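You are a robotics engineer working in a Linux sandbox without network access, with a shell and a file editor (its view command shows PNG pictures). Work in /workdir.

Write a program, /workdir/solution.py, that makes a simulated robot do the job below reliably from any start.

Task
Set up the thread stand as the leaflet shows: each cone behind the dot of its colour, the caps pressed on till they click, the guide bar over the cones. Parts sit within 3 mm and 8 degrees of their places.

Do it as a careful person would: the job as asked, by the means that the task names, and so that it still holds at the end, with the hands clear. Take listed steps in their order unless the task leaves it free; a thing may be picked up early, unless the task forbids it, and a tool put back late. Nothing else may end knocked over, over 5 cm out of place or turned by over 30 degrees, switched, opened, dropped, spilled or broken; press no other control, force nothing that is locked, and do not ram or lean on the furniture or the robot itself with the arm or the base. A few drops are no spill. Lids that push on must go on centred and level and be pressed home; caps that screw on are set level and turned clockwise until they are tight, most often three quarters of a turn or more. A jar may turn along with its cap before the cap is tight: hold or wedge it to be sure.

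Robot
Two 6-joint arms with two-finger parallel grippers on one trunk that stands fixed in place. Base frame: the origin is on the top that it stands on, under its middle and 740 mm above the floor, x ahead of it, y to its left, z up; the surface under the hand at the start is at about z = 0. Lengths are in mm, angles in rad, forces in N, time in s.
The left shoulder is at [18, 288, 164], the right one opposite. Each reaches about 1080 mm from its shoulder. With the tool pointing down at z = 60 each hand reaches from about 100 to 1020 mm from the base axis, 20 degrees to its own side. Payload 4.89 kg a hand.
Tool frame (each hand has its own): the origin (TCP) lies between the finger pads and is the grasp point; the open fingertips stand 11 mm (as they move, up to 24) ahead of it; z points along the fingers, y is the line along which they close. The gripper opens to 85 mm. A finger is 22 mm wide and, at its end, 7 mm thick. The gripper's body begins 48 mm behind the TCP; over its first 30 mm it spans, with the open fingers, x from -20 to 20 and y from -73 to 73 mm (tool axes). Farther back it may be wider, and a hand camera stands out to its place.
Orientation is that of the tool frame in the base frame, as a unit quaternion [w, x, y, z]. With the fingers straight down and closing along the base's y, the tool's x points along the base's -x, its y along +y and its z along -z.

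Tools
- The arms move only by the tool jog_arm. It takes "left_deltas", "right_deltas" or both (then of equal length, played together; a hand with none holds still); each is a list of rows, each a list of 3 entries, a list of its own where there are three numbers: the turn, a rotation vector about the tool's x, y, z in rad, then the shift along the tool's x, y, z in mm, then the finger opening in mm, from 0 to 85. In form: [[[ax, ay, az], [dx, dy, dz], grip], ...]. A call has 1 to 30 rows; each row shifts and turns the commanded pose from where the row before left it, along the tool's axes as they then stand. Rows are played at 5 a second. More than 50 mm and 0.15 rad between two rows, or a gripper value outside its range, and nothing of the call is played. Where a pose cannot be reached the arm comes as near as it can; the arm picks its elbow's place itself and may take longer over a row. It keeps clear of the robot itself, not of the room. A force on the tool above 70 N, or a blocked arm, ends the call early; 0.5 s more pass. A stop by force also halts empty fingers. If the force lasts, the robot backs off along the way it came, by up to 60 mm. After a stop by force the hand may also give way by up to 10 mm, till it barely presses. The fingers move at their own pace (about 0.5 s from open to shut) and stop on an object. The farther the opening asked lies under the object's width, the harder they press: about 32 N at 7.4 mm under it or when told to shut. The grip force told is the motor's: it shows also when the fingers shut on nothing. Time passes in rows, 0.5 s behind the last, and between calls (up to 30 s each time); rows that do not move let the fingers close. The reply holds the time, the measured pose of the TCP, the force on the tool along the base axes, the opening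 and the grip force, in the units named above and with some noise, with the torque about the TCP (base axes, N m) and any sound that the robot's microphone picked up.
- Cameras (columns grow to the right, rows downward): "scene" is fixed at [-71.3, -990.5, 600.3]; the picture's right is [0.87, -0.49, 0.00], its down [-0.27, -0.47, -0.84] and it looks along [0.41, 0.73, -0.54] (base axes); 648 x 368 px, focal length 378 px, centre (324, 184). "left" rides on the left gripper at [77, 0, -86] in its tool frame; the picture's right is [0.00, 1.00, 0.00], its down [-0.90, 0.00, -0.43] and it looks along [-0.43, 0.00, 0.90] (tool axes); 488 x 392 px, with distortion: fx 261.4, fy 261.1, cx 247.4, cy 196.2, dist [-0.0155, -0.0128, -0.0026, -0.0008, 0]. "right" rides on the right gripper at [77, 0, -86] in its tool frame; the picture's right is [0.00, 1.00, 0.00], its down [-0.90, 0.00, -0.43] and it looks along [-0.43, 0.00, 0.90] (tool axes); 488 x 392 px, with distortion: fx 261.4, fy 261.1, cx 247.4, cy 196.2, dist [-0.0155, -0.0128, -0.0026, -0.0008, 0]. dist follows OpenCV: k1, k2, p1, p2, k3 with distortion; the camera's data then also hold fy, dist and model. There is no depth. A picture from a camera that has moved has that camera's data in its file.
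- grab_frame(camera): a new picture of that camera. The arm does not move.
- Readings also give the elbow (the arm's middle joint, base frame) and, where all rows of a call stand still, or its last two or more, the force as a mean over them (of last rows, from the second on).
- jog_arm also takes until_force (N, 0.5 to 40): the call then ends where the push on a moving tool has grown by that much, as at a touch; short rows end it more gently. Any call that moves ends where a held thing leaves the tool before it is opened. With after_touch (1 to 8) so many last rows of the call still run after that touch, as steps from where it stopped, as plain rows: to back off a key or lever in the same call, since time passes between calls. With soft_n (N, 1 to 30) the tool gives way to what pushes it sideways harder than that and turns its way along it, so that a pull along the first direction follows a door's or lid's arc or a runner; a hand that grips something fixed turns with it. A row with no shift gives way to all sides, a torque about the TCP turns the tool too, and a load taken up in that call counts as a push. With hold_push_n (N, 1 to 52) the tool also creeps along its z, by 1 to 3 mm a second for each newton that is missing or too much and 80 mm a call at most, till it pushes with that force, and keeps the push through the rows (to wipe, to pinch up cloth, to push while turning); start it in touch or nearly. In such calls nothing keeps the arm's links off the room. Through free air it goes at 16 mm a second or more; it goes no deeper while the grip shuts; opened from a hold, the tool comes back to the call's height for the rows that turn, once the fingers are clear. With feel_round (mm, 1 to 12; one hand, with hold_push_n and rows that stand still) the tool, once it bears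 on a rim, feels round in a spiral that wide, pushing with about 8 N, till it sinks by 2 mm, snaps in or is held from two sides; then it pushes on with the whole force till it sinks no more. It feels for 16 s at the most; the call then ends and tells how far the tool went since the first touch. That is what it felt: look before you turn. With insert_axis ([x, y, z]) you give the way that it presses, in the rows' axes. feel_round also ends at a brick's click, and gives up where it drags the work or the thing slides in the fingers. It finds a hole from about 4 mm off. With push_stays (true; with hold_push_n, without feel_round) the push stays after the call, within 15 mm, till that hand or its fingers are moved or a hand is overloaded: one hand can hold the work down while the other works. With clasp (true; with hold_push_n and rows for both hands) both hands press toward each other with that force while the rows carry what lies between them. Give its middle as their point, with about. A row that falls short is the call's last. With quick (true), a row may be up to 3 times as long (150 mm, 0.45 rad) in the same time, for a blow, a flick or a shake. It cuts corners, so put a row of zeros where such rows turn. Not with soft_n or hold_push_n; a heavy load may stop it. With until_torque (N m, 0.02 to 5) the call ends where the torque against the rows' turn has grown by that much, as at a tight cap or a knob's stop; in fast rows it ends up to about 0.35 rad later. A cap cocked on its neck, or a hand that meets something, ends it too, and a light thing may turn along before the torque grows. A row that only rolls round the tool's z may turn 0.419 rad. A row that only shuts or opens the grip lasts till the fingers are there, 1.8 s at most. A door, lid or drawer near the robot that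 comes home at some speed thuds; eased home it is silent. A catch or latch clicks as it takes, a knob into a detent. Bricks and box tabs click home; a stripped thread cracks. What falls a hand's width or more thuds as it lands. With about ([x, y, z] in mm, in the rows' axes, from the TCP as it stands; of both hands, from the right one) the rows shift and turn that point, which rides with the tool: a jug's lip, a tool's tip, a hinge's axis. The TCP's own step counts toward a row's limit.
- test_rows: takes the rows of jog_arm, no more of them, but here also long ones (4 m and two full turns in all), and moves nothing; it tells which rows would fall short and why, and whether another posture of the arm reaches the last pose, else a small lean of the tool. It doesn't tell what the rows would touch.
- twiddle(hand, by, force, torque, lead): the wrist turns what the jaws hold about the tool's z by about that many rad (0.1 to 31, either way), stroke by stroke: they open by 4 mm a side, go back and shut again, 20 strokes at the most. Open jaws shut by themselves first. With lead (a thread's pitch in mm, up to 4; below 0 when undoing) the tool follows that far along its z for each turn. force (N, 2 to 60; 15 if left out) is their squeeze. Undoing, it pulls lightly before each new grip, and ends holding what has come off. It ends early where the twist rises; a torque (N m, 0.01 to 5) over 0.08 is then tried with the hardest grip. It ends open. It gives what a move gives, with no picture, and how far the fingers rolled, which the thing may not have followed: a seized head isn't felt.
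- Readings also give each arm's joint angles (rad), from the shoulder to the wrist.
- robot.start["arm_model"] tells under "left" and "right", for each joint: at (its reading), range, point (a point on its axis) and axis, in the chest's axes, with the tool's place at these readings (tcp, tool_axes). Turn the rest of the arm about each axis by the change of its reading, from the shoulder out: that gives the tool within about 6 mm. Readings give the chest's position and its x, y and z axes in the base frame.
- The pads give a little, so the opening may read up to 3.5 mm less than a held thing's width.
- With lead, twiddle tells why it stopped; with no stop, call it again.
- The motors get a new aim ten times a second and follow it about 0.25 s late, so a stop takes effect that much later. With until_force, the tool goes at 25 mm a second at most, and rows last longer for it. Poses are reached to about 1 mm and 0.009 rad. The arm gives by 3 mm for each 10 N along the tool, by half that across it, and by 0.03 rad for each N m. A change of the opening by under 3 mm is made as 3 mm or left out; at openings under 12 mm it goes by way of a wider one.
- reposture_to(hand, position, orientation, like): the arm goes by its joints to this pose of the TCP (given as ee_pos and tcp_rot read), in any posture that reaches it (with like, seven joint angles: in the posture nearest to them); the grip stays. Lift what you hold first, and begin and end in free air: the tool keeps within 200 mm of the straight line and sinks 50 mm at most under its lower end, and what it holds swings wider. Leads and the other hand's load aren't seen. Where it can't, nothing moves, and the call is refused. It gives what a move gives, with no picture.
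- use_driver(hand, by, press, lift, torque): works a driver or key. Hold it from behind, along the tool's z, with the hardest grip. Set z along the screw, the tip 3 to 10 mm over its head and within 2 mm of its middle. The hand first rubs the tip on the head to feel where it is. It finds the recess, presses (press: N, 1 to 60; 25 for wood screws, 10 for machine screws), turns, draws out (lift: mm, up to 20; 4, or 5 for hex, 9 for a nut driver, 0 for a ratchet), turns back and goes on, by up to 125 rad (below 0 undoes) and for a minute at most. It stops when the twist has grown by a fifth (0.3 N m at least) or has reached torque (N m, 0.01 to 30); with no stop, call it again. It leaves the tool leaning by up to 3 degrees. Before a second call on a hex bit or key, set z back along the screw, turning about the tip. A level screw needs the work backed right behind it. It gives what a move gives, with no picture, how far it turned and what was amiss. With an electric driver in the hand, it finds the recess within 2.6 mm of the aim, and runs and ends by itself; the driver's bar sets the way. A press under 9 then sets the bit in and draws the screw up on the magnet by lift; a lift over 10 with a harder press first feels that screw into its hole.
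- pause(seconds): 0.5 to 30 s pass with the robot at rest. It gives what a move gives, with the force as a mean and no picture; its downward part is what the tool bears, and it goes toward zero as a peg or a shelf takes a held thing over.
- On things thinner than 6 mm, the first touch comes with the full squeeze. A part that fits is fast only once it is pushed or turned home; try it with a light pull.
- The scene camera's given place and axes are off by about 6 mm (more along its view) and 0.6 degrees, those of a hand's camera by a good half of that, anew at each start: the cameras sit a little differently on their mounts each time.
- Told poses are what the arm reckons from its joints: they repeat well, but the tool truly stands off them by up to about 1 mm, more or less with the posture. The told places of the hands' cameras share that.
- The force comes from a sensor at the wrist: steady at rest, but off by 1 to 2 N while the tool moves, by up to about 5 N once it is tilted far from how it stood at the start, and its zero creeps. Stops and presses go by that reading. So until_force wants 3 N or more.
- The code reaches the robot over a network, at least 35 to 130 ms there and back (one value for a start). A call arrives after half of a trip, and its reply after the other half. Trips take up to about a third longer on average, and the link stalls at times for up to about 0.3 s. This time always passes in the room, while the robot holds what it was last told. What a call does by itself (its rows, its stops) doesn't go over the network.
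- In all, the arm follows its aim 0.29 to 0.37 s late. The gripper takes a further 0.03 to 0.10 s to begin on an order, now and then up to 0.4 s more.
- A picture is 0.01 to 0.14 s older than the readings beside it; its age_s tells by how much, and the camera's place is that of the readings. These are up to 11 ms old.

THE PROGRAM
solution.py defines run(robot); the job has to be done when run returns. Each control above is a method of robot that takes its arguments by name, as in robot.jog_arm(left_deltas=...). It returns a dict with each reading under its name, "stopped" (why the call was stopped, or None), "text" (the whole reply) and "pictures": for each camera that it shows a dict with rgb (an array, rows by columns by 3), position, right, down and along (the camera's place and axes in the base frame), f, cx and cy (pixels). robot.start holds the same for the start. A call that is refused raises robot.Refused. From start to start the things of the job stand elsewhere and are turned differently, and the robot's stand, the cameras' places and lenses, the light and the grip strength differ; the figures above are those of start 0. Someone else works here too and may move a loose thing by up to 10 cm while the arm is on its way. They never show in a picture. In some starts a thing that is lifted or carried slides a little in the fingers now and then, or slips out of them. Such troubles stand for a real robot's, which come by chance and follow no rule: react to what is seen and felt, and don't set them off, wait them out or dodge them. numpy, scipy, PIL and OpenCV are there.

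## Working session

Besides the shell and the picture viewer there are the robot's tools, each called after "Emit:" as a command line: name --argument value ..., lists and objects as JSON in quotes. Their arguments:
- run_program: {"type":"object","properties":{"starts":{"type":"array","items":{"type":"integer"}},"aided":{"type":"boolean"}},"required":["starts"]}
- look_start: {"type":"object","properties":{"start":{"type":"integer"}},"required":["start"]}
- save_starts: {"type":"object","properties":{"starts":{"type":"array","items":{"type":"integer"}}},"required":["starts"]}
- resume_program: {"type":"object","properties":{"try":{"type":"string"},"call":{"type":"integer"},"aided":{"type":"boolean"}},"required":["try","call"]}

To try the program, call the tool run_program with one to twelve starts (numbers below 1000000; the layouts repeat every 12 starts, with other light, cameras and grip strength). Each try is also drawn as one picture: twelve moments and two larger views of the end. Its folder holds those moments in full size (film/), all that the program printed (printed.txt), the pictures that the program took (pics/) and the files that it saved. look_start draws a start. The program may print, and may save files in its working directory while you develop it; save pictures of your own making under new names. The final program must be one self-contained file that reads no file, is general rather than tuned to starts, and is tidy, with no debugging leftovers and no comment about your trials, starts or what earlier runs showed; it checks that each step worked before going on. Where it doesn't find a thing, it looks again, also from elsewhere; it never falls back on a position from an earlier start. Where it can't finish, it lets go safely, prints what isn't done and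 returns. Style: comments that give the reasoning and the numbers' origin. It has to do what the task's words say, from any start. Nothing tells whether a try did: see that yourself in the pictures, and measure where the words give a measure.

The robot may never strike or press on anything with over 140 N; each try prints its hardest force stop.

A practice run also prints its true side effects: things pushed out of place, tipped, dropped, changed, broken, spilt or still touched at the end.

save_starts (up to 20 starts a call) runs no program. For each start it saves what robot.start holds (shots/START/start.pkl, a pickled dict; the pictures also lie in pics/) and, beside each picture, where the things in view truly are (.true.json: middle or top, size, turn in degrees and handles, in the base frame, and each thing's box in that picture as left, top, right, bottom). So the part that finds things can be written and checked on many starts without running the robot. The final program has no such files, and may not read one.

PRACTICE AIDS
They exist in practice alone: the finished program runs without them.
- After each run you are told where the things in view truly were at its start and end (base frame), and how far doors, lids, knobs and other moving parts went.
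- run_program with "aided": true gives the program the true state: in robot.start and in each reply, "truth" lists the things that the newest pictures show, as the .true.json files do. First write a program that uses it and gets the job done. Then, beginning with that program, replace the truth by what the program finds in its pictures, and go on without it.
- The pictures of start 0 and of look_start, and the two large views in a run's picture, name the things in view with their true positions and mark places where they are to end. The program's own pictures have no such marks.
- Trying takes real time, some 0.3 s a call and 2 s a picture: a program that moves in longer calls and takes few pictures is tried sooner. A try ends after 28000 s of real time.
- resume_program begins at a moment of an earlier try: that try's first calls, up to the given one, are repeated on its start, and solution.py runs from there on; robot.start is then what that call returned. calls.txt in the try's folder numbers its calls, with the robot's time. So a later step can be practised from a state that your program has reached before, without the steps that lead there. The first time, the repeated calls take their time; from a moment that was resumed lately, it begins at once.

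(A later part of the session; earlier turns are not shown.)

```bash
cd /workdir && ls dev dev/src runs && wc -l dev/src/*.py && cat dev/build.sh dev/dbg.py && cat dev/src/00_head.py dev/src/05_things.py dev/src/10_arm.py
```

```text
dev:
a.png
b.png
ba1.py
build.sh
c.png
c1.py
dbg.py
dims.py
e1.py
e2.py
e3.py
e4.py
e5.py
e6.py
e7.py
e8.py
e9.py
geo.py
lg.py
lib0.py
lib1.py
m2.py
meas.py
mont.py
off.py
old.py
scenes.png
sol.py
src
t1.py
t2.py
t3.py
t4.py
t5.py

dev/src:
00_head.py
05_things.py
10_arm.py
20_view.py
30_find.py
40_measure.py
50_room.py
60_job.py

runs:
002_start1
003_start0
004_start0
005_start0
006_start0
007_start0
008_start0
009_start0
010_start0
011_start12
011_start13
011_start14
011_start15
012_start24
012_start25
012_start26
012_start27
012_start28
012_start29
012_start30
012_start31
012_start32
012_start33
012_start34
012_start35
   43 dev/src/00_head.py
   90 dev/src/05_things.py
  190 dev/src/10_arm.py
  154 dev/src/20_view.py
  102 dev/src/30_find.py
  115 dev/src/40_measure.py
   53 dev/src/50_room.py
  365 dev/src/60_job.py
 1112 total
#!/bin/bash
# build.sh [final|extra files...]
cd /workdir
if [ "$1" = final ]; then cat dev/src/*.py > solution.py; else cat dev/src/*.py "$@" dev/dbg.py > solution.py; fi
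cat dev/src/*.py > dev/sol.py

# ---- dev only -------------------------------------------------------------------------------------------------
import pickle as _pk, time as _tm
class _Spy:
    def __init__(s, r):
        s._r = r; s.log = []; s.n = 0; s.last = r.start
    def __getattr__(s, k):
        f = getattr(s._r, k)
        if k in ('start', 'Refused') or not callable(f): return f
        def call(**kw):
            out = f(**kw); s.n += 1
            if k == 'jog_arm': s.last = out
            s.log.append((s.n, k, kw, out, _NOTE[:])); _NOTE.clear()
            return out
        return call
_NOTE = []
def note(*a): _NOTE.append(a)
_run = run
def run(robot):
    spy = _Spy(robot); globals()['SPY'] = spy; t = _tm.process_time()
    try:
        _run(spy)
    finally:
        spy.log.append((spy.n+1,'end',{},{},_NOTE[:]))
        _pk.dump(dict(start=robot.start, log=spy.log), open('log.pkl', 'wb'))
        print('cpu', round(_tm.process_time() - t))
"""Sets up the thread stand in the leaflet's order: felt pads, cone holders, cones, caps, mast, guide bar.

The hand cameras survey the table and are calibrated on the stand's four dots. Each part is then looked at
from close by, taken with a grip that clears its neighbours, measured in the fingers and lowered under a force
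guard. Lengths are in mm, angles in rad, forces in N. Sizes of parts and of the hand were measured in pictures
of the hand cameras; those of the arm come from its joint model.
"""
import itertools
from dataclasses import dataclass, field

import cv2
import numpy as np
from scipy.optimize import least_squares
from scipy.spatial.transform import Rotation

UP = np.array([0.0, 0.0, 1.0])
DOWN = np.diag([-1.0, 1.0, -1.0])      # tool axes with the fingers down and the camera on the robot's side


class Trouble(Exception):
    """A step did not go as it should; the message says what was seen or felt."""


def turn(vector):
    return Rotation.from_rotvec(vector).as_matrix()


def turn_vector(matrix):
    return Rotation.from_matrix(matrix).as_rotvec()


def wrap(angle, period=2 * np.pi):
    return (angle + period / 2) % period - period / 2


def unit(vector):
    return vector / np.linalg.norm(vector, axis=-1, keepdims=True)


def box_corners(x, y, z):
    return np.array(list(itertools.product(x, y, z)), float)


# ---------------------------------------------------------------------------------------------------------------
# The things of the job. Each is a few convex pieces, which serve both to find it and to keep clear of it.
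# ---------------------------------------------------------------------------------------------------------------

TABLE, GREY, WHITE, WOOD, RED, GREEN, BLUE, YELLOW, METAL, HIDDEN = range(10)
THREADS = {RED: 'red', GREEN: 'green', BLUE: 'blue', YELLOW: 'yellow'}

# The stand's frame: origin on the table midway between the dots, x from the dots to the pins, y along the row.
ROW = np.array([-127.5, -42.5, 42.5, 127.5])
PLATE_TOP, DOT_Z, DOT_RADIUS = 18.0, 18.6, 8.0
PIN_X, PIN_TOP = 43.0, 149.0
SOCKET_X, SOCKET_TOP = 98.0, 52.0
MAST_LENGTH, MAST_IN_BLOCK = 210.0, 6.0        # the mast's foot stands 6 over the table while it is in its block
EYE_X, EYE_Z = -55.0, 9.7                      # the bar's eyes, from the foot of its hub


def circle(radius, z, middle=(0, 0), count=40):
    angle = np.arange(count) * 2 * np.pi / count
    return np.c_[middle[0] + radius * np.cos(angle), middle[1] + radius * np.sin(angle), np.full(count, z)]


def drum(*rings, middle=(0, 0)):
    return np.vstack([circle(radius, z, middle) for radius, z in rings])


def cone_pieces(colour):
    return [(colour, drum((28, 7), (21, 93), (19.7, 95.5))), (WHITE, drum((11, 95.5), (11, 105)))]


PIECES = {
    'pad': [(GREY, drum((27, 0), (27, 9)))],
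    'holder': [(GREY, drum((23, 0), (23, 4))), (GREY, drum((17.2, 4), (13.5, 42.5), (11.4, 47)))],
    'cap': [(WHITE, drum((18, 2), (18, 3))), (WHITE, drum((11, 3), (11, 15), (10.3, 16)))],
    'block': [(WOOD, box_corners((-34.3, 34.3), (-34.3, 34.3), (0, 36)))],
    'mast': [(METAL, box_corners((-6, 6), (-6, 6), (0, MAST_LENGTH)))],
    'bar': [(WHITE, box_corners((-12, 12), (-12, 12), (0, 26))), (WHITE, box_corners((-47, -12), (-6, 6), (0, 10))),
            (WHITE, box_corners((-63, -47), (-142, 142), (0, 10)))],
    'stand': [(WHITE, np.vstack([drum((20, 0), (20, PLATE_TOP), middle=(x, y)) for x in (7, 95) for y in (-158, 158)])),
              (WHITE, box_corners((SOCKET_X - 13, SOCKET_X + 13), (-13, 13), (PLATE_TOP, SOCKET_TOP)))]
             + [(METAL, drum((4, PLATE_TOP), (4, PIN_TOP), middle=(PIN_X, y))) for y in ROW],
    # The leaflet leans back from its foot; in eight strips its slope shows in the map of heights.
    'leaflet': [(WHITE, np.array([[x * 135, y, x * 265] for x in (i / 8, (i + 1) / 8) for y in (-210, 210)]))
                for i in range(8)] + [(METAL, box_corners((135, 195), (-210, 210), (0, 265)))],
    **{name: cone_pieces(colour) for colour, name in THREADS.items()},
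}

# Rims on top of a part, as (radius, height, middle): they show even against a background of the part's own colour.
RIMS = {
    'pad': [(4.6, 9, (0, 0))],
    'holder': [(4.4, 47, (0, 0))],
    'cap': [(4.2, 16, (0, 0)), (10.3, 16, (0, 0))],
    'bar': [(6.5, EYE_Z, (EYE_X, y)) for y in ROW],
    **{name: [(8.3, 105, (0, 0)), (11, 105, (0, 0))] for name in THREADS.values()},
}


def frame_of(point, matrix=np.eye(3)):
    frame = np.eye(4)
    frame[:3, :3], frame[:3, 3] = matrix, point
    return frame


def upright(point, yaw=0.0):
    return frame_of(point, turn(yaw * UP))


def placed(frame, points):
    """Points of a frame (or of each of several) in the frame's parent."""
    return np.asarray(points, float) @ np.swapaxes(frame[..., :3, :3], -1, -2) + (
        frame[:3, 3] if frame.ndim == 2 else frame[:, None, :3, 3])


@dataclass(eq=False)
class Thing:
    kind: str
    frame: np.ndarray                  # origin in the middle of its underside, z up when it stands as it should
    match: float = 1.0                 # how much of its outline the pictures bear out

    @property
    def point(self):
        return self.frame[:3, 3]

    @property
    def yaw(self):
        return np.arctan2(self.frame[1, 0], self.frame[0, 0])

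    def pieces(self):
        return [placed(self.frame, points) for _, points in PIECES[self.kind]]


# ---------------------------------------------------------------------------------------------------------------
# The robot. A pose is (x, y, z, yaw, tilt): the fingers always close along a level line, yaw turns the tool about
# the vertical, and tilt leans it so that its camera comes over the fingers.
# ---------------------------------------------------------------------------------------------------------------

ARM_FOOT = (60.0, 420.0)               # x and |y| of an arm's first axis
SHOULDER_Z, UPPER_ARM, FOREARM = 164.0, 425.0, 392.0
SHOULDER_ASIDE, WRIST_ASIDE = 138.0, 134.0     # from the arm's plane, toward the robot's middle
WRIST_LINK, WRIST_TO_TCP = 100.0, 242.0
ROW_SHIFT, ROW_TURN = 45.0, 0.14       # a tenth under jog_arm's limits
POST = [(np.array([0.0, 0, 0]), np.array([0.0, 0, 40]), 52), (np.array([55.0, 0, 85]), np.array([-90.0, 0, 85]), 38),
        (np.array([10.0, 0, 100]), np.array([-250.0, 0, 700]), 35)]       # the camera post between the arms


def capsule_points(start, end, spacing=25):
    return np.linspace(start, end, 2 + int(np.linalg.norm(end - start) / spacing))


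def pose(point, yaw=0.0, tilt=0.0):
    return np.array([*point, yaw, tilt], float)


def raised(q, height):
    return q + [0, 0, height, 0, 0]


def axes(q):
    return turn(q[3] * UP) @ turn([0, q[4], 0]) @ DOWN


def fingertip(opening):
    """How far the fingertips stand ahead of the TCP; the linkage draws them back as it opens."""
    return np.interp(opening, [12, 24, 40, 54, 70, 85], [24.5, 24.2, 22.5, 20.3, 16.3, 11.1])


def hand_pieces(opening):
    """The hand as convex pieces in the tool frame: each is two cross-sections of four corners."""
    half, tip = opening / 2, fingertip(opening)

    def section(width, y0, y1, z):
        return box_corners((-width, width), (y0, y1), (z,))

    finger = [section(11, half, half + 7.5, tip), section(11, half, half + 14, tip - 33),
              section(19, half + 3, half + 31, tip - 43), section(20, 8, 73, -72), section(20, 8, 70, -95)]
    pieces = [np.array([a, b]) * [1, side, 1] for a, b in zip(finger, finger[1:]) for side in (1, -1)]
    for x, y, z in (((-20, 20), 45, (-48, -100)),       # palm
                    ((-58, -20), 19, (-83, -120)),      # plug box
                    ((60, 97), 17, (-84, -118))):       # camera
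        pieces.append(np.array([box_corners(x, (-y, y), (level,)) for level in z]))
    return pieces


def hand_points(opening):
    """Points all over the hand, at most 8 mm apart, so that not even a pin can pass between them."""
    points = []
    for piece in hand_pieces(opening):
        c = piece.reshape(2, 2, 2, 3)
        weights = []
        for axis in range(3):
            length = np.linalg.norm(np.diff(c, axis=axis), axis=-1).max()
            t = np.linspace(0, 1, int(length / 8) + 2)
            weights.append(np.c_[1 - t, t])
        grid = np.einsum('ai,bj,ck,ijkd->abcd', *weights, c)
        skin = np.ones(grid.shape[:3], bool)
        skin[1:-1, 1:-1, 1:-1] = False
        points.append(grid[skin])
    return np.vstack(points)


class Arm:
    """One arm with its camera. jog_arm adds its rows to the pose last commanded, so that pose is tracked here."""

    def __init__(self, robot, hand):
        self.robot, self.hand = robot, hand
        self.side = 1 if hand == 'left' else -1
        self.foot = np.array([ARM_FOOT[0], self.side * ARM_FOOT[1], 0.0])
        self.reply = robot.start
        self.point, self.axes = self.measured()
        self.opening = float(np.clip(self.width, 0, 85))
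        self.mount = np.zeros(6)       # shift and turn of the camera from its told place, in its own axes
        self.table_tint, self.table_light = None, 4.7      # how this camera shows the table; learnt from its pictures

    @property
    def width(self):
        return self.reply[self.hand + '_width']

    @property
    def q(self):
        """The commanded pose, with the yaw counted so that the last joint stays within half a turn of its middle."""
        yaw = np.arctan2(-self.axes[0, 1], self.axes[1, 1])
        tilt = np.arctan2(self.axes[2, 0], -self.axes[2, 2])
        return self.unwound(pose(self.point, yaw, tilt))

    def measured(self):
        w, x, y, z = self.reply[self.hand + '_tcp_rot']
        return np.array(self.reply[self.hand + '_ee_pos'], float), Rotation.from_quat([x, y, z, w]).as_matrix()

    def wrist(self, q):
        """Distance and bearing of the wrist from the arm's foot, and the bearing of the arm's plane."""
        offset = q[:3] - WRIST_TO_TCP * axes(q)[:, 2] - self.foot
        distance, bearing = np.hypot(*offset[:2]), np.arctan2(offset[1], offset[0])
        return distance, bearing, bearing + self.side * np.arcsin(min(1.0, WRIST_ASIDE / distance))

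    def unwound(self, q):
        plane = self.wrist(q)[2]
        return pose(q[:3], plane + wrap(q[3] - plane), q[4])

    def links(self, q):
        """The arm at a pose, elbow up, as capsules (end, end, radius); None if it is out of reach."""
        plane = self.wrist(q)[2]
        out = np.array([np.cos(plane), np.sin(plane), 0])
        inward = self.side * np.cross(out, UP)
        along = axes(q)[:, 2]
        wrist = q[:3] - WRIST_TO_TCP * along
        joint = wrist - WRIST_LINK * unit(self.side * np.cross(inward, along))
        shoulder = self.foot + SHOULDER_Z * UP
        reach, rise = (joint - shoulder) @ out, joint[2] - SHOULDER_Z
        span = np.hypot(reach, rise)
        if not 125 < span < UPPER_ARM + FOREARM - 10:
            return None
        angle = np.arctan2(rise, reach) + np.arccos((span ** 2 + UPPER_ARM ** 2 - FOREARM ** 2) / (2 * span * UPPER_ARM))
        elbow = shoulder + UPPER_ARM * (np.cos(angle) * out + np.sin(angle) * UP)
        aside = SHOULDER_ASIDE * inward
        return [(self.foot, shoulder, 76), (shoulder, shoulder + 1.15 * aside, 62), (shoulder + aside, elbow + aside, 55),
                (elbow, elbow + 1.1 * aside, 58), (elbow, joint - WRIST_ASIDE * inward, 42),
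                (joint - (WRIST_ASIDE + 15) * inward, joint, 42), (joint, wrist, 42),
                (wrist - 20 * along, q[:3] - 125 * along, 42)]

    def sweep(self, start, goal):
        """Poses from start to goal that swing the wrist round the arm's foot, so it never cuts across the arm."""
        (r0, b0, _), (r1, b1, _) = self.wrist(start), self.wrist(goal)
        count = 1 + int(max(np.hypot(r1 - r0, max(r0, r1) * (b1 - b0)) / 40, abs(goal[3:] - start[3:]).max() / 0.13))
        path = []
        for t in np.linspace(0, 1, count + 1)[1:]:
            q = start + t * (goal - start)
            r, b = r0 + t * (r1 - r0), b0 + t * (b1 - b0)
            q[:2] = self.foot[:2] + r * np.array([np.cos(b), np.sin(b)]) + WRIST_TO_TCP * axes(q)[:2, 2]
            path.append(q)
        return path

    def rows(self, path, step=ROW_SHIFT, step_turn=ROW_TURN):
        """The rows that lead through the poses, and the commanded place and axes after each."""
        point, frame = self.point, self.axes
        rows, places = [], []
        for q in path:
            shift, spin = q[:3] - point, turn_vector(frame.T @ axes(q))
            count = int(max(1, np.ceil(np.linalg.norm(shift) / step), np.ceil(np.linalg.norm(spin) / step_turn)))
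            for _ in range(count):
                rows.append([(spin / count).tolist(), (frame.T @ shift / count).tolist(), self.opening])
                point, frame = point + shift / count, frame @ turn(spin / count)
                places.append((point, frame))
        return rows, places

    def can_follow(self, path):
        """Asks the robot whether the path is in reach and clear of the robot itself."""
        keep = np.unique(np.linspace(len(path) - 1, 0, 30).round().astype(int))
        rows, _ = self.rows([path[i] for i in keep], 4000, np.pi)
        try:
            return 'fall short' not in self.robot.test_rows(**{self.hand + '_deltas': rows})['text']
        except self.robot.Refused:
            return False

    def follow(self, path, step=ROW_SHIFT, guard=None):
        """Moves through the poses. Returns True if a touch of `guard` newtons ended the move."""
        rows, places = self.rows(path, step)
        options = {'until_force': guard} if guard else {}
        for first in range(0, len(rows), 30):
            self.reply = self.robot.jog_arm(**{self.hand + '_deltas': rows[first:first + 30]}, **options)
            point, frame = self.measured()
            aim, aim_axes = places[first:first + 30][-1]
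            stopped = self.reply['stopped']
            if not stopped and np.linalg.norm(point - aim) < 6:
                # The arm rests within about 1 mm and 0.009 rad of its aim, on either side: leaning a little toward
                # each reading keeps the tracked pose from drifting.
                self.point = aim + 0.25 * (point - aim)
                self.axes = aim_axes @ turn(0.25 * turn_vector(aim_axes.T @ frame))
                continue
            self.point, self.axes = point, frame
            if guard and stopped and 'force' in stopped:
                return True
            raise Trouble(stopped or f'the {self.hand} arm fell short of its aim')
        return False

    def grip(self, opening):
        """Two still rows let the fingers settle. Returns the opening that they came to."""
        self.opening = float(opening)
        self.reply = self.robot.jog_arm(**{self.hand + '_deltas': [[[0, 0, 0], [0, 0, 0], self.opening]] * 2})
        return self.width
```

```bash
cd /workdir && cat dev/src/60_job.py
```

```text
# ---------------------------------------------------------------------------------------------------------------
# The job.
# ---------------------------------------------------------------------------------------------------------------

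@dataclass(frozen=True)
class Handling:
    name: str
    opening: float                     # before the grip: some 5 mm free on each side, more where it may lean
    width: float                       # of the part where it is held
    tip_z: float                       # of the fingertips over the part's underside
    entry: float                       # of the underside when it reaches what it goes on or into
    seat: float                        # of the underside when it is home
    squeeze: float = 0.0               # the opening asked for; 0 gives the full 32 N


HANDLING = {
    # Felt squashes, and its 9.2 mm hole with it: at 50 of 54 mm the pad is held with 2 N and still fits the 8 mm pin.
    'pad': Handling('felt pad', 64, 50.5, 1.8, PIN_TOP, PLATE_TOP, squeeze=50),
    'holder': Handling('cone holder', 41, 29, 31, PIN_TOP, PLATE_TOP + 9),
    **{name: Handling(name + ' cone', 58, 44.5, 73, PIN_TOP, PLATE_TOP + 13) for name in THREADS.values()},
    'cap': Handling('cap', 33, 22, 5.2, PIN_TOP, 137),
    'mast': Handling('mast', 30, 12, 170, SOCKET_TOP, PLATE_TOP),
    'bar': Handling('guide bar', 38, 24, 5.5, PLATE_TOP + MAST_LENGTH, PLATE_TOP + MAST_LENGTH - 20),
}

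# Poses of the left hand (mirrored for the right) that show the table from the arms' feet to the leaflet. They are
# high enough to need no knowledge of what stands there.
SURVEY = [(340, 40, 420, 0, 0.3), (430, 190, 420, 0, 0), (400, 330, 420, -0.2, 0.5), (400, 590, 420, 0.25, 0.4),
          (450, 470, 420, 0, 0.05)]
PARK = (420, 520, 430, 0, 0)
# Poses in the stand's frame whose heights, turns and leans tell a camera's shift from its turn.
CALIBRATION = [(20, -30, 290, 0.9, 0), (20, 30, 290, -0.9, 0), (40, 0, 300, 0, 0.5), (43, -40, 190, 0, 0),
               (43, 40, 190, 0, 0.4)]
# The chamfers catch a part within about 1.5 mm, so places 2 mm apart leave no gap; depth (x) is the least sure.
PECKS = [(0, 0), (2, 0), (-2, 0), (1, 1.8), (-1, -1.8), (1, -1.8), (-1, 1.8), (4, 0), (-4, 0)]
TOUCH = 4.0                            # the force reading is off by up to 2 N while the tool moves
HOVER = 70.0


class Job:
    def __init__(self, robot):
        self.robot = robot
        self.arms = [Arm(robot, hand) for hand in ('left', 'right')]
        self.active = None             # the arm at work; the other is parked
        self.stand = self.colours = self.leaflet = None
        self.loose = []
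        self.fitted = []               # in the stand's frame
        self.load = None               # what the active hand holds, in its tool frame

    # --- Moving ------------------------------------------------------------------------------------------------

    def things(self):
        on_stand = [Thing(thing.kind, self.stand.frame @ thing.frame) for thing in self.fitted]
        return [thing for thing in (self.stand, self.leaflet) if thing] + on_stand + self.loose

    def other(self, arm):
        return self.arms[1 - self.arms.index(arm)]

    def parked(self, arm):
        return np.array(PARK) * [1, arm.side, 1, 1, 1]

    def tool_points(self, opening):
        points = [hand_points(opening)]
        for piece in self.load.pieces() if self.load else []:
            points += [np.linspace(piece, np.roll(piece, k, 0), 200 // len(piece) + 1).reshape(-1, 3) for k in (2, 4)]
        return np.vstack(points)

    def route(self, arm, goal, then=()):
        """Straight up, across at a height that clears everything by 20 mm, and straight down to the goal.
        None if the arm can't go that way and on through the poses `then`."""
        room, points = Room(self.things()), self.tool_points(arm.opening)
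        start, goal = arm.q, arm.unwound(goal)
        level = max(start[2], goal[2])
        across = arm.sweep(raised(start, level - start[2]), raised(goal, level - goal[2]))
        links = [arm.links(q) for q in across]
        if any(link is None for link in links):
            return None
        rise = max(0, *(room.arm_overlap(link, q, points, 15) + 20 for link, q in zip(links, across)))
        others = POST + self.other(arm).links(self.parked(self.other(arm)))
        for extra in (0, 60, 140) if rise < 500 else ():
            path = [raised(q, rise + extra) for q in [raised(start, level - start[2])] + across]
            links = [arm.links(q) for q in path]
            # The robot keeps its links apart by itself, but it doesn't know what the hand holds.
            if all(link and self_clearance(link, q, points, others) > 0 for link, q in zip(links, path)) \
                    and arm.can_follow(path + [goal, *then]):
                return path + [goal]
        return None

    def travel(self, arm, goal):
        self.use(arm)
        path = self.route(arm, goal)
        if path is None:
            raise Trouble(f'no clear way for the {arm.hand} arm to {goal[:3].round()}')
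        arm.follow(path)

    def use(self, arm):
        if self.active not in (None, arm):
            self.travel(self.active, self.parked(self.active))
        self.active = arm

    def lower(self, arm, depth, step=5, guard=TOUCH):
        """Straight down. Returns True if it touched something."""
        return arm.follow([raised(arm.q, -depth)], step, guard)

    # --- Looking -----------------------------------------------------------------------------------------------

    def look(self, arm):
        picture = self.robot.grab_frame(camera=arm.hand)['pictures'][arm.hand]
        other = self.other(arm)
        return View(arm, picture, POST + (arm.links(arm.q) or [])[:5] + (other.links(other.q) or []))

    def survey_views(self):
        views = []
        for arm in sorted(self.arms, key=lambda arm: arm is not self.active):
            self.use(arm)
            arm.opening = 85.0
            for q in np.array(SURVEY) * [1, arm.side, 1, arm.side, 1]:
                self.travel(arm, q)
                views.append(self.look(arm))
        return views

    def find_things(self, views):
        plan = Plan(views)
        self.leaflet = find_leaflet(plan, self.stand) or self.leaflet
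        self.loose = find_parts(plan, [thing for thing in (self.stand, self.leaflet) if thing])
        if not any(thing.kind == 'mast' for thing in self.fitted):
            self.loose += [Thing('mast', block.frame @ frame_of(MAST_IN_BLOCK * UP))
                           for block in self.loose if block.kind == 'block']

    def get_ready(self):
        """Lifts the hands clear, finds everything and calibrates both cameras."""
        for arm in self.arms:
            arm.follow([raised(arm.q, PARK[2] - arm.q[2])])
        for arm in self.arms:
            arm.follow(arm.sweep(arm.q, self.parked(arm)))
        views = self.survey_views()
        stand, self.colours = find_stand(views)
        if stand is None:
            raise Trouble('the stand is not to be seen')
        for arm in self.arms:
            self.stand = fit_stand([view for view in views if view.arm is arm], stand, self.colours, 25, True) or stand
        self.find_things(views)
        for arm in self.arms[::-1]:
            own = [view for view in views if view.arm is arm]
            for q in CALIBRATION:
                self.travel(arm, pose(placed(self.stand.frame, q[:3]), self.stand.yaw + q[3], q[4]))
                own.append(self.look(arm))
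            stand = fit_stand(own, self.stand, self.colours, 25, True)
            if stand is None:
                raise Trouble('the dots do not agree between the pictures')
            self.stand = stand
        self.find_things(views)

    def survey(self):
        views = self.survey_views()
        stand = fit_stand(views, self.stand, self.colours, 10) or find_stand(views)[0]
        if stand is None:
            raise Trouble('the stand is not to be seen')
        self.stand = stand
        self.find_things(views)

    # --- Taking ------------------------------------------------------------------------------------------------

    @staticmethod
    def grip_pose(thing, yaw, tilt):
        """The pose at which the fingers take a thing. A leaning finger takes it near its lowest corner."""
        handling = HANDLING[thing.kind]
        aside = 7.7 * min(1.0, tilt / 0.6)
        spot = placed(thing.frame, handling.tip_z * UP) + (11 - aside) * np.sin(tilt) * UP
        return pose(spot - axes(pose(spot, yaw, tilt)) @ (-aside, 0, fingertip(handling.width)), yaw, tilt)

    def plan_grip(self, thing):
        """The arm, grip and way there: as upright, roomy and little turned as the neighbours and the robot allow."""
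        handling = HANDLING[thing.kind]
        room = Room([other for other in self.things() if other is not thing])
        points = np.vstack([hand_points(handling.opening), hand_points(handling.width)[::3]])
        yaws = thing.yaw + {'bar': np.zeros(1), 'mast': np.arange(4) * np.pi / 2}.get(thing.kind, np.arange(24) * np.pi / 12)
        options = []
        for arm, yaw, tilt in itertools.product(self.arms, yaws, (0, 0.3, 0.55, 0.75)):
            q = arm.unwound(self.grip_pose(thing, yaw, tilt))
            roll, links = abs(q[3] - arm.wrist(q)[2]), arm.links(q)
            others = POST + self.other(arm).links(self.parked(self.other(arm)))
            if links is None or roll > 2.8 or self_clearance(links, q, points, others) < 8:
                continue
            tightness = next((cost for margin, cost in ((9, 0), (5, 1.5), (2, 7)) if
                              room.arm_overlap(links, q, points, margin) < -3), None)
            if tightness is not None:
                cost = tightness + 8 * tilt + 0.4 * roll + 0.3 * abs(q[3]) + np.linalg.norm(q[:3] - arm.foot) / 200
                options.append((cost + 0.5 * (arm is not self.active), arm, q))
        for _, arm, q in sorted(options, key=lambda option: option[0])[:60]:
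            self.use(arm)
            arm.opening = handling.opening
            path = self.route(arm, raised(q, HOVER), then=[q])
            if path:
                return arm, q, path
        raise Trouble(f'no grip on the {handling.name} clears its neighbours')

    def locate(self, view, thing):
        """A thing's place from close by."""
        if thing.kind == 'mast':
            block = self.locate(view, min((t for t in self.loose if t.kind == 'block'), key=lambda t: gap(thing.point[:2], t)))
            return self.locate_mast(view, block.frame @ frame_of(MAST_IN_BLOCK * UP))
        turns = np.radians(np.arange(-6, 7, 2)) if thing.kind in ('bar', 'block') else (0.0,)
        rough = best_place([view], thing.kind, thing.frame, 8, 1, turns)
        if rough.match < 0.5:
            raise Trouble(f'the {thing.kind} is not where it was')

        def frame_at(x):
            return upright(rough.point + x[:3], rough.yaw + x[3])

        x, share = fit_outline([view], thing.kind, frame_at, (2, 2, 0.4, 0.03 if len(turns) > 1 else 1e-4))
        note('locate', thing.kind, frame_at(x), rough.match, share)
        return Thing(thing.kind, frame_at(x), share)

    def locate_mast(self, view, frame):
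        """The mast stands loose in its hole and may lean by 0.03 either way."""
        def frame_at(x):
            return frame @ frame_of((0, 0, 0), turn((x[0], x[1], 0)))

        x, share = fit_outline([view], 'mast', frame_at, (0.02, 0.02), reaches=(8, 4, 2, 1.5))
        note('locate', 'mast', frame_at(x), x, share)
        return Thing('mast', frame_at(x), share)

    def take(self, thing):
        handling = HANDLING[thing.kind]
        arm, q, path = self.plan_grip(thing)
        arm.follow(path)
        seen = self.locate(self.look(arm), thing)
        q = self.grip_pose(seen, q[3] + (wrap(seen.yaw - thing.yaw) if thing.kind in ('bar', 'mast') else 0), q[4])
        arm.follow([raised(q, HOVER - 15)])
        if arm.follow([q], 5, TOUCH) and arm.q[2] > q[2] + 2:
            raise Trouble(f'the hand touched something {arm.q[2] - q[2]:.0f} mm short of the {handling.name}')
        if abs(arm.grip(handling.squeeze) - handling.width) > 3:
            raise Trouble(f'the fingers shut to {arm.width} mm on the {handling.name}')
        # The jaws bring the part to their middle, and square ones in line with them.
        held = np.linalg.inv(frame_of(*arm.measured())) @ seen.frame
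        rise = unit(held[:3, 2] * [1, 0, 1])
        self.load = Thing(thing.kind, frame_of(held[:3, 3] * [1, 0, 1], np.c_[np.cross([0, 1, 0], rise), [0, 1, 0], rise]))
        self.loose.remove(thing)
        arm.follow([raised(arm.q, 40)], 10)
        return arm

    # --- Fitting -----------------------------------------------------------------------------------------------

    def pose_for_load(self, point, yaw):
        """The pose at which the held part stands upright with its underside at a point."""
        rise = self.load.frame[:3, 2]
        q = pose(point, yaw, np.arctan2(rise[0], -rise[2]))
        return pose(point - axes(q) @ self.load.point, yaw, q[4])

    def load_point(self, arm):
        return placed(frame_of(*arm.measured()), self.load.point)

    def bring(self, arm, point):
        """Moves the held part's underside to a point close by, reckoned from where the arm truly rests."""
        arm.follow([arm.q + [*(point - self.load_point(arm)), 0, 0]], 10, 2 * TOUCH)

    def measure_load(self, view):
        """Finds how the part sits in the fingers."""
        kind = self.load.kind
        pivot = np.array([0, 0, fingertip(HANDLING[kind].width) - 5])
        squash = np.diag([1, view.arm.width / 54 if kind == 'pad' else 1, 1, 1])

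        def held_at(x):
            return frame_of(pivot + x[:3], turn((0, x[3], 0))) @ frame_of(-pivot) @ self.load.frame

        x, share = fit_outline([view], kind, lambda x: view.tool @ held_at(x) @ squash, (1, 0.5, 0.5, 0.01))
        note('load', kind, view.tool @ held_at(x) @ squash, x, share)
        self.load = Thing(kind, held_at(x), share)

    def enter(self, arm, mouth):
        """Lowers the held part 7 mm past the mouth of its place. If it lands on the rim, it is tried beside there."""
        for x, y in PECKS:
            aim = mouth + self.stand.frame[:3, :2] @ (x, y)
            self.bring(arm, aim + 12 * UP)
            self.bring(arm, aim + 4 * UP)
            if not self.lower(arm, 11, step=1.5):
                return
            note('peck', self.load.kind, None, (x, y), self.load_point(arm)[2] - mouth[2])
            arm.follow([raised(arm.q, 10)])
        raise Trouble(f'the {HANDLING[self.load.kind].name} does not go in')

    def put_on(self, arm, place):
        """Brings the held part to its place on the stand (x, y in the stand's frame) and lets go of it there."""
        kind = self.load.kind
        handling = HANDLING[kind]
        hover = max(handling.entry + 22, 0)
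        self.travel(arm, self.pose_for_load(placed(self.stand.frame, (*place, hover)), self.stand.yaw))
        view = self.look(arm)
        stand = fit_stand([view], self.stand, self.colours, 10)
        if stand is None:
            raise Trouble('the dots are not where they were')
        self.stand = stand
        self.measure_load(view)
        arm.follow([self.pose_for_load(placed(stand.frame, (*place, hover - 4)), stand.yaw)])
        self.enter(arm, placed(stand.frame, (*place, handling.entry)))

        # The pin's top comes up to the palm before a pad or a holder is down; these slide the last of the way.
        to_seat = self.load_point(arm)[2] - stand.point[2] - handling.seat
        hand = placed(frame_of(arm.q[:3], axes(arm.q)), hand_points(handling.opening))
        room_below = -Room([stand]).overlap(hand, 3) - 5
        if kind in ('pad', 'holder'):
            depth = min(room_below, to_seat - 3)
            start = arm.q[2]
            if self.lower(arm, depth, guard=8):
                raise Trouble(f'the {handling.name} sticks on its pin')
        else:
            if to_seat > 12:
                self.lower(arm, to_seat - 6, guard=8)
            self.lower(arm, 16, step=1.5, guard=20 if kind == 'cap' else 6)
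            heard = arm.reply['text']
            off = self.load_point(arm)[2] - stand.point[2] - handling.seat
            note('seat', kind, None, off, 'snap' in heard)
            if abs(off) > 3:
                raise Trouble(f'the {handling.name} stops {off:.1f} mm over its seat')
        arm.grip(handling.opening)
        self.load = None
        self.fitted.append(Thing(kind, frame_of((*place, handling.seat))))
        self.travel(arm, pose(placed(stand.frame, (place[0] - 50, place[1], max(200, handling.entry + 70))), stand.yaw))
        view = self.look(arm)
        self.stand = fit_stand([view], self.stand, self.colours, 10) or self.stand
        frame = self.stand.frame @ self.fitted[-1].frame
        if kind == 'mast':
            self.fitted[-1].frame = np.linalg.inv(self.stand.frame) @ self.locate_mast(view, frame).frame
        else:
            behind = [p for t in self.things() if t.kind == 'pad' for p in t.pieces()] if kind == 'holder' else []
            note('check', kind, frame, agreement([view], kind, frame[None], behind)[0])

    def steps(self):
        pins = [(PIN_X, y) for y in ROW]
        return ([('pad', pin) for pin in pins] + [('holder', pin) for pin in pins]
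                + [(THREADS[colour], pin) for colour, pin in zip(self.colours, pins)] + [('cap', pin) for pin in pins]
                + [('mast', (SOCKET_X, 0)), ('bar', (SOCKET_X, 0))])

    def run(self):
        self.get_ready()
        for kind, place in self.steps():
            if kind == 'bar':
                place = placed(self.fitted[-1].frame, MAST_LENGTH * UP)[:2]
            for attempt in range(3):
                try:
                    spot = placed(self.stand.frame, (*place, 0))
                    thing = min((t for t in self.loose if t.kind == kind), key=lambda t: np.linalg.norm(t.point - spot), default=None)
                    if thing is None:
                        raise Trouble(f'no {kind} is to be seen')
                    self.put_on(self.take(thing), place)
                    break
                except Trouble as trouble:
                    print(f'{kind}: {trouble}')
                    note('trouble', kind, None, str(trouble))
                    self.look(self.active)
                    if self.load:
                        self.active.grip(HANDLING[kind].opening) if self.active.width < 5 else None
                        self.active.follow([raised(self.active.q, 100)])
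                        self.look(self.active)
                        return
                    self.survey()
            else:
                return
        self.travel(self.active, self.parked(self.active))
        print('done')


def run(robot):
    Job(robot).run()
```

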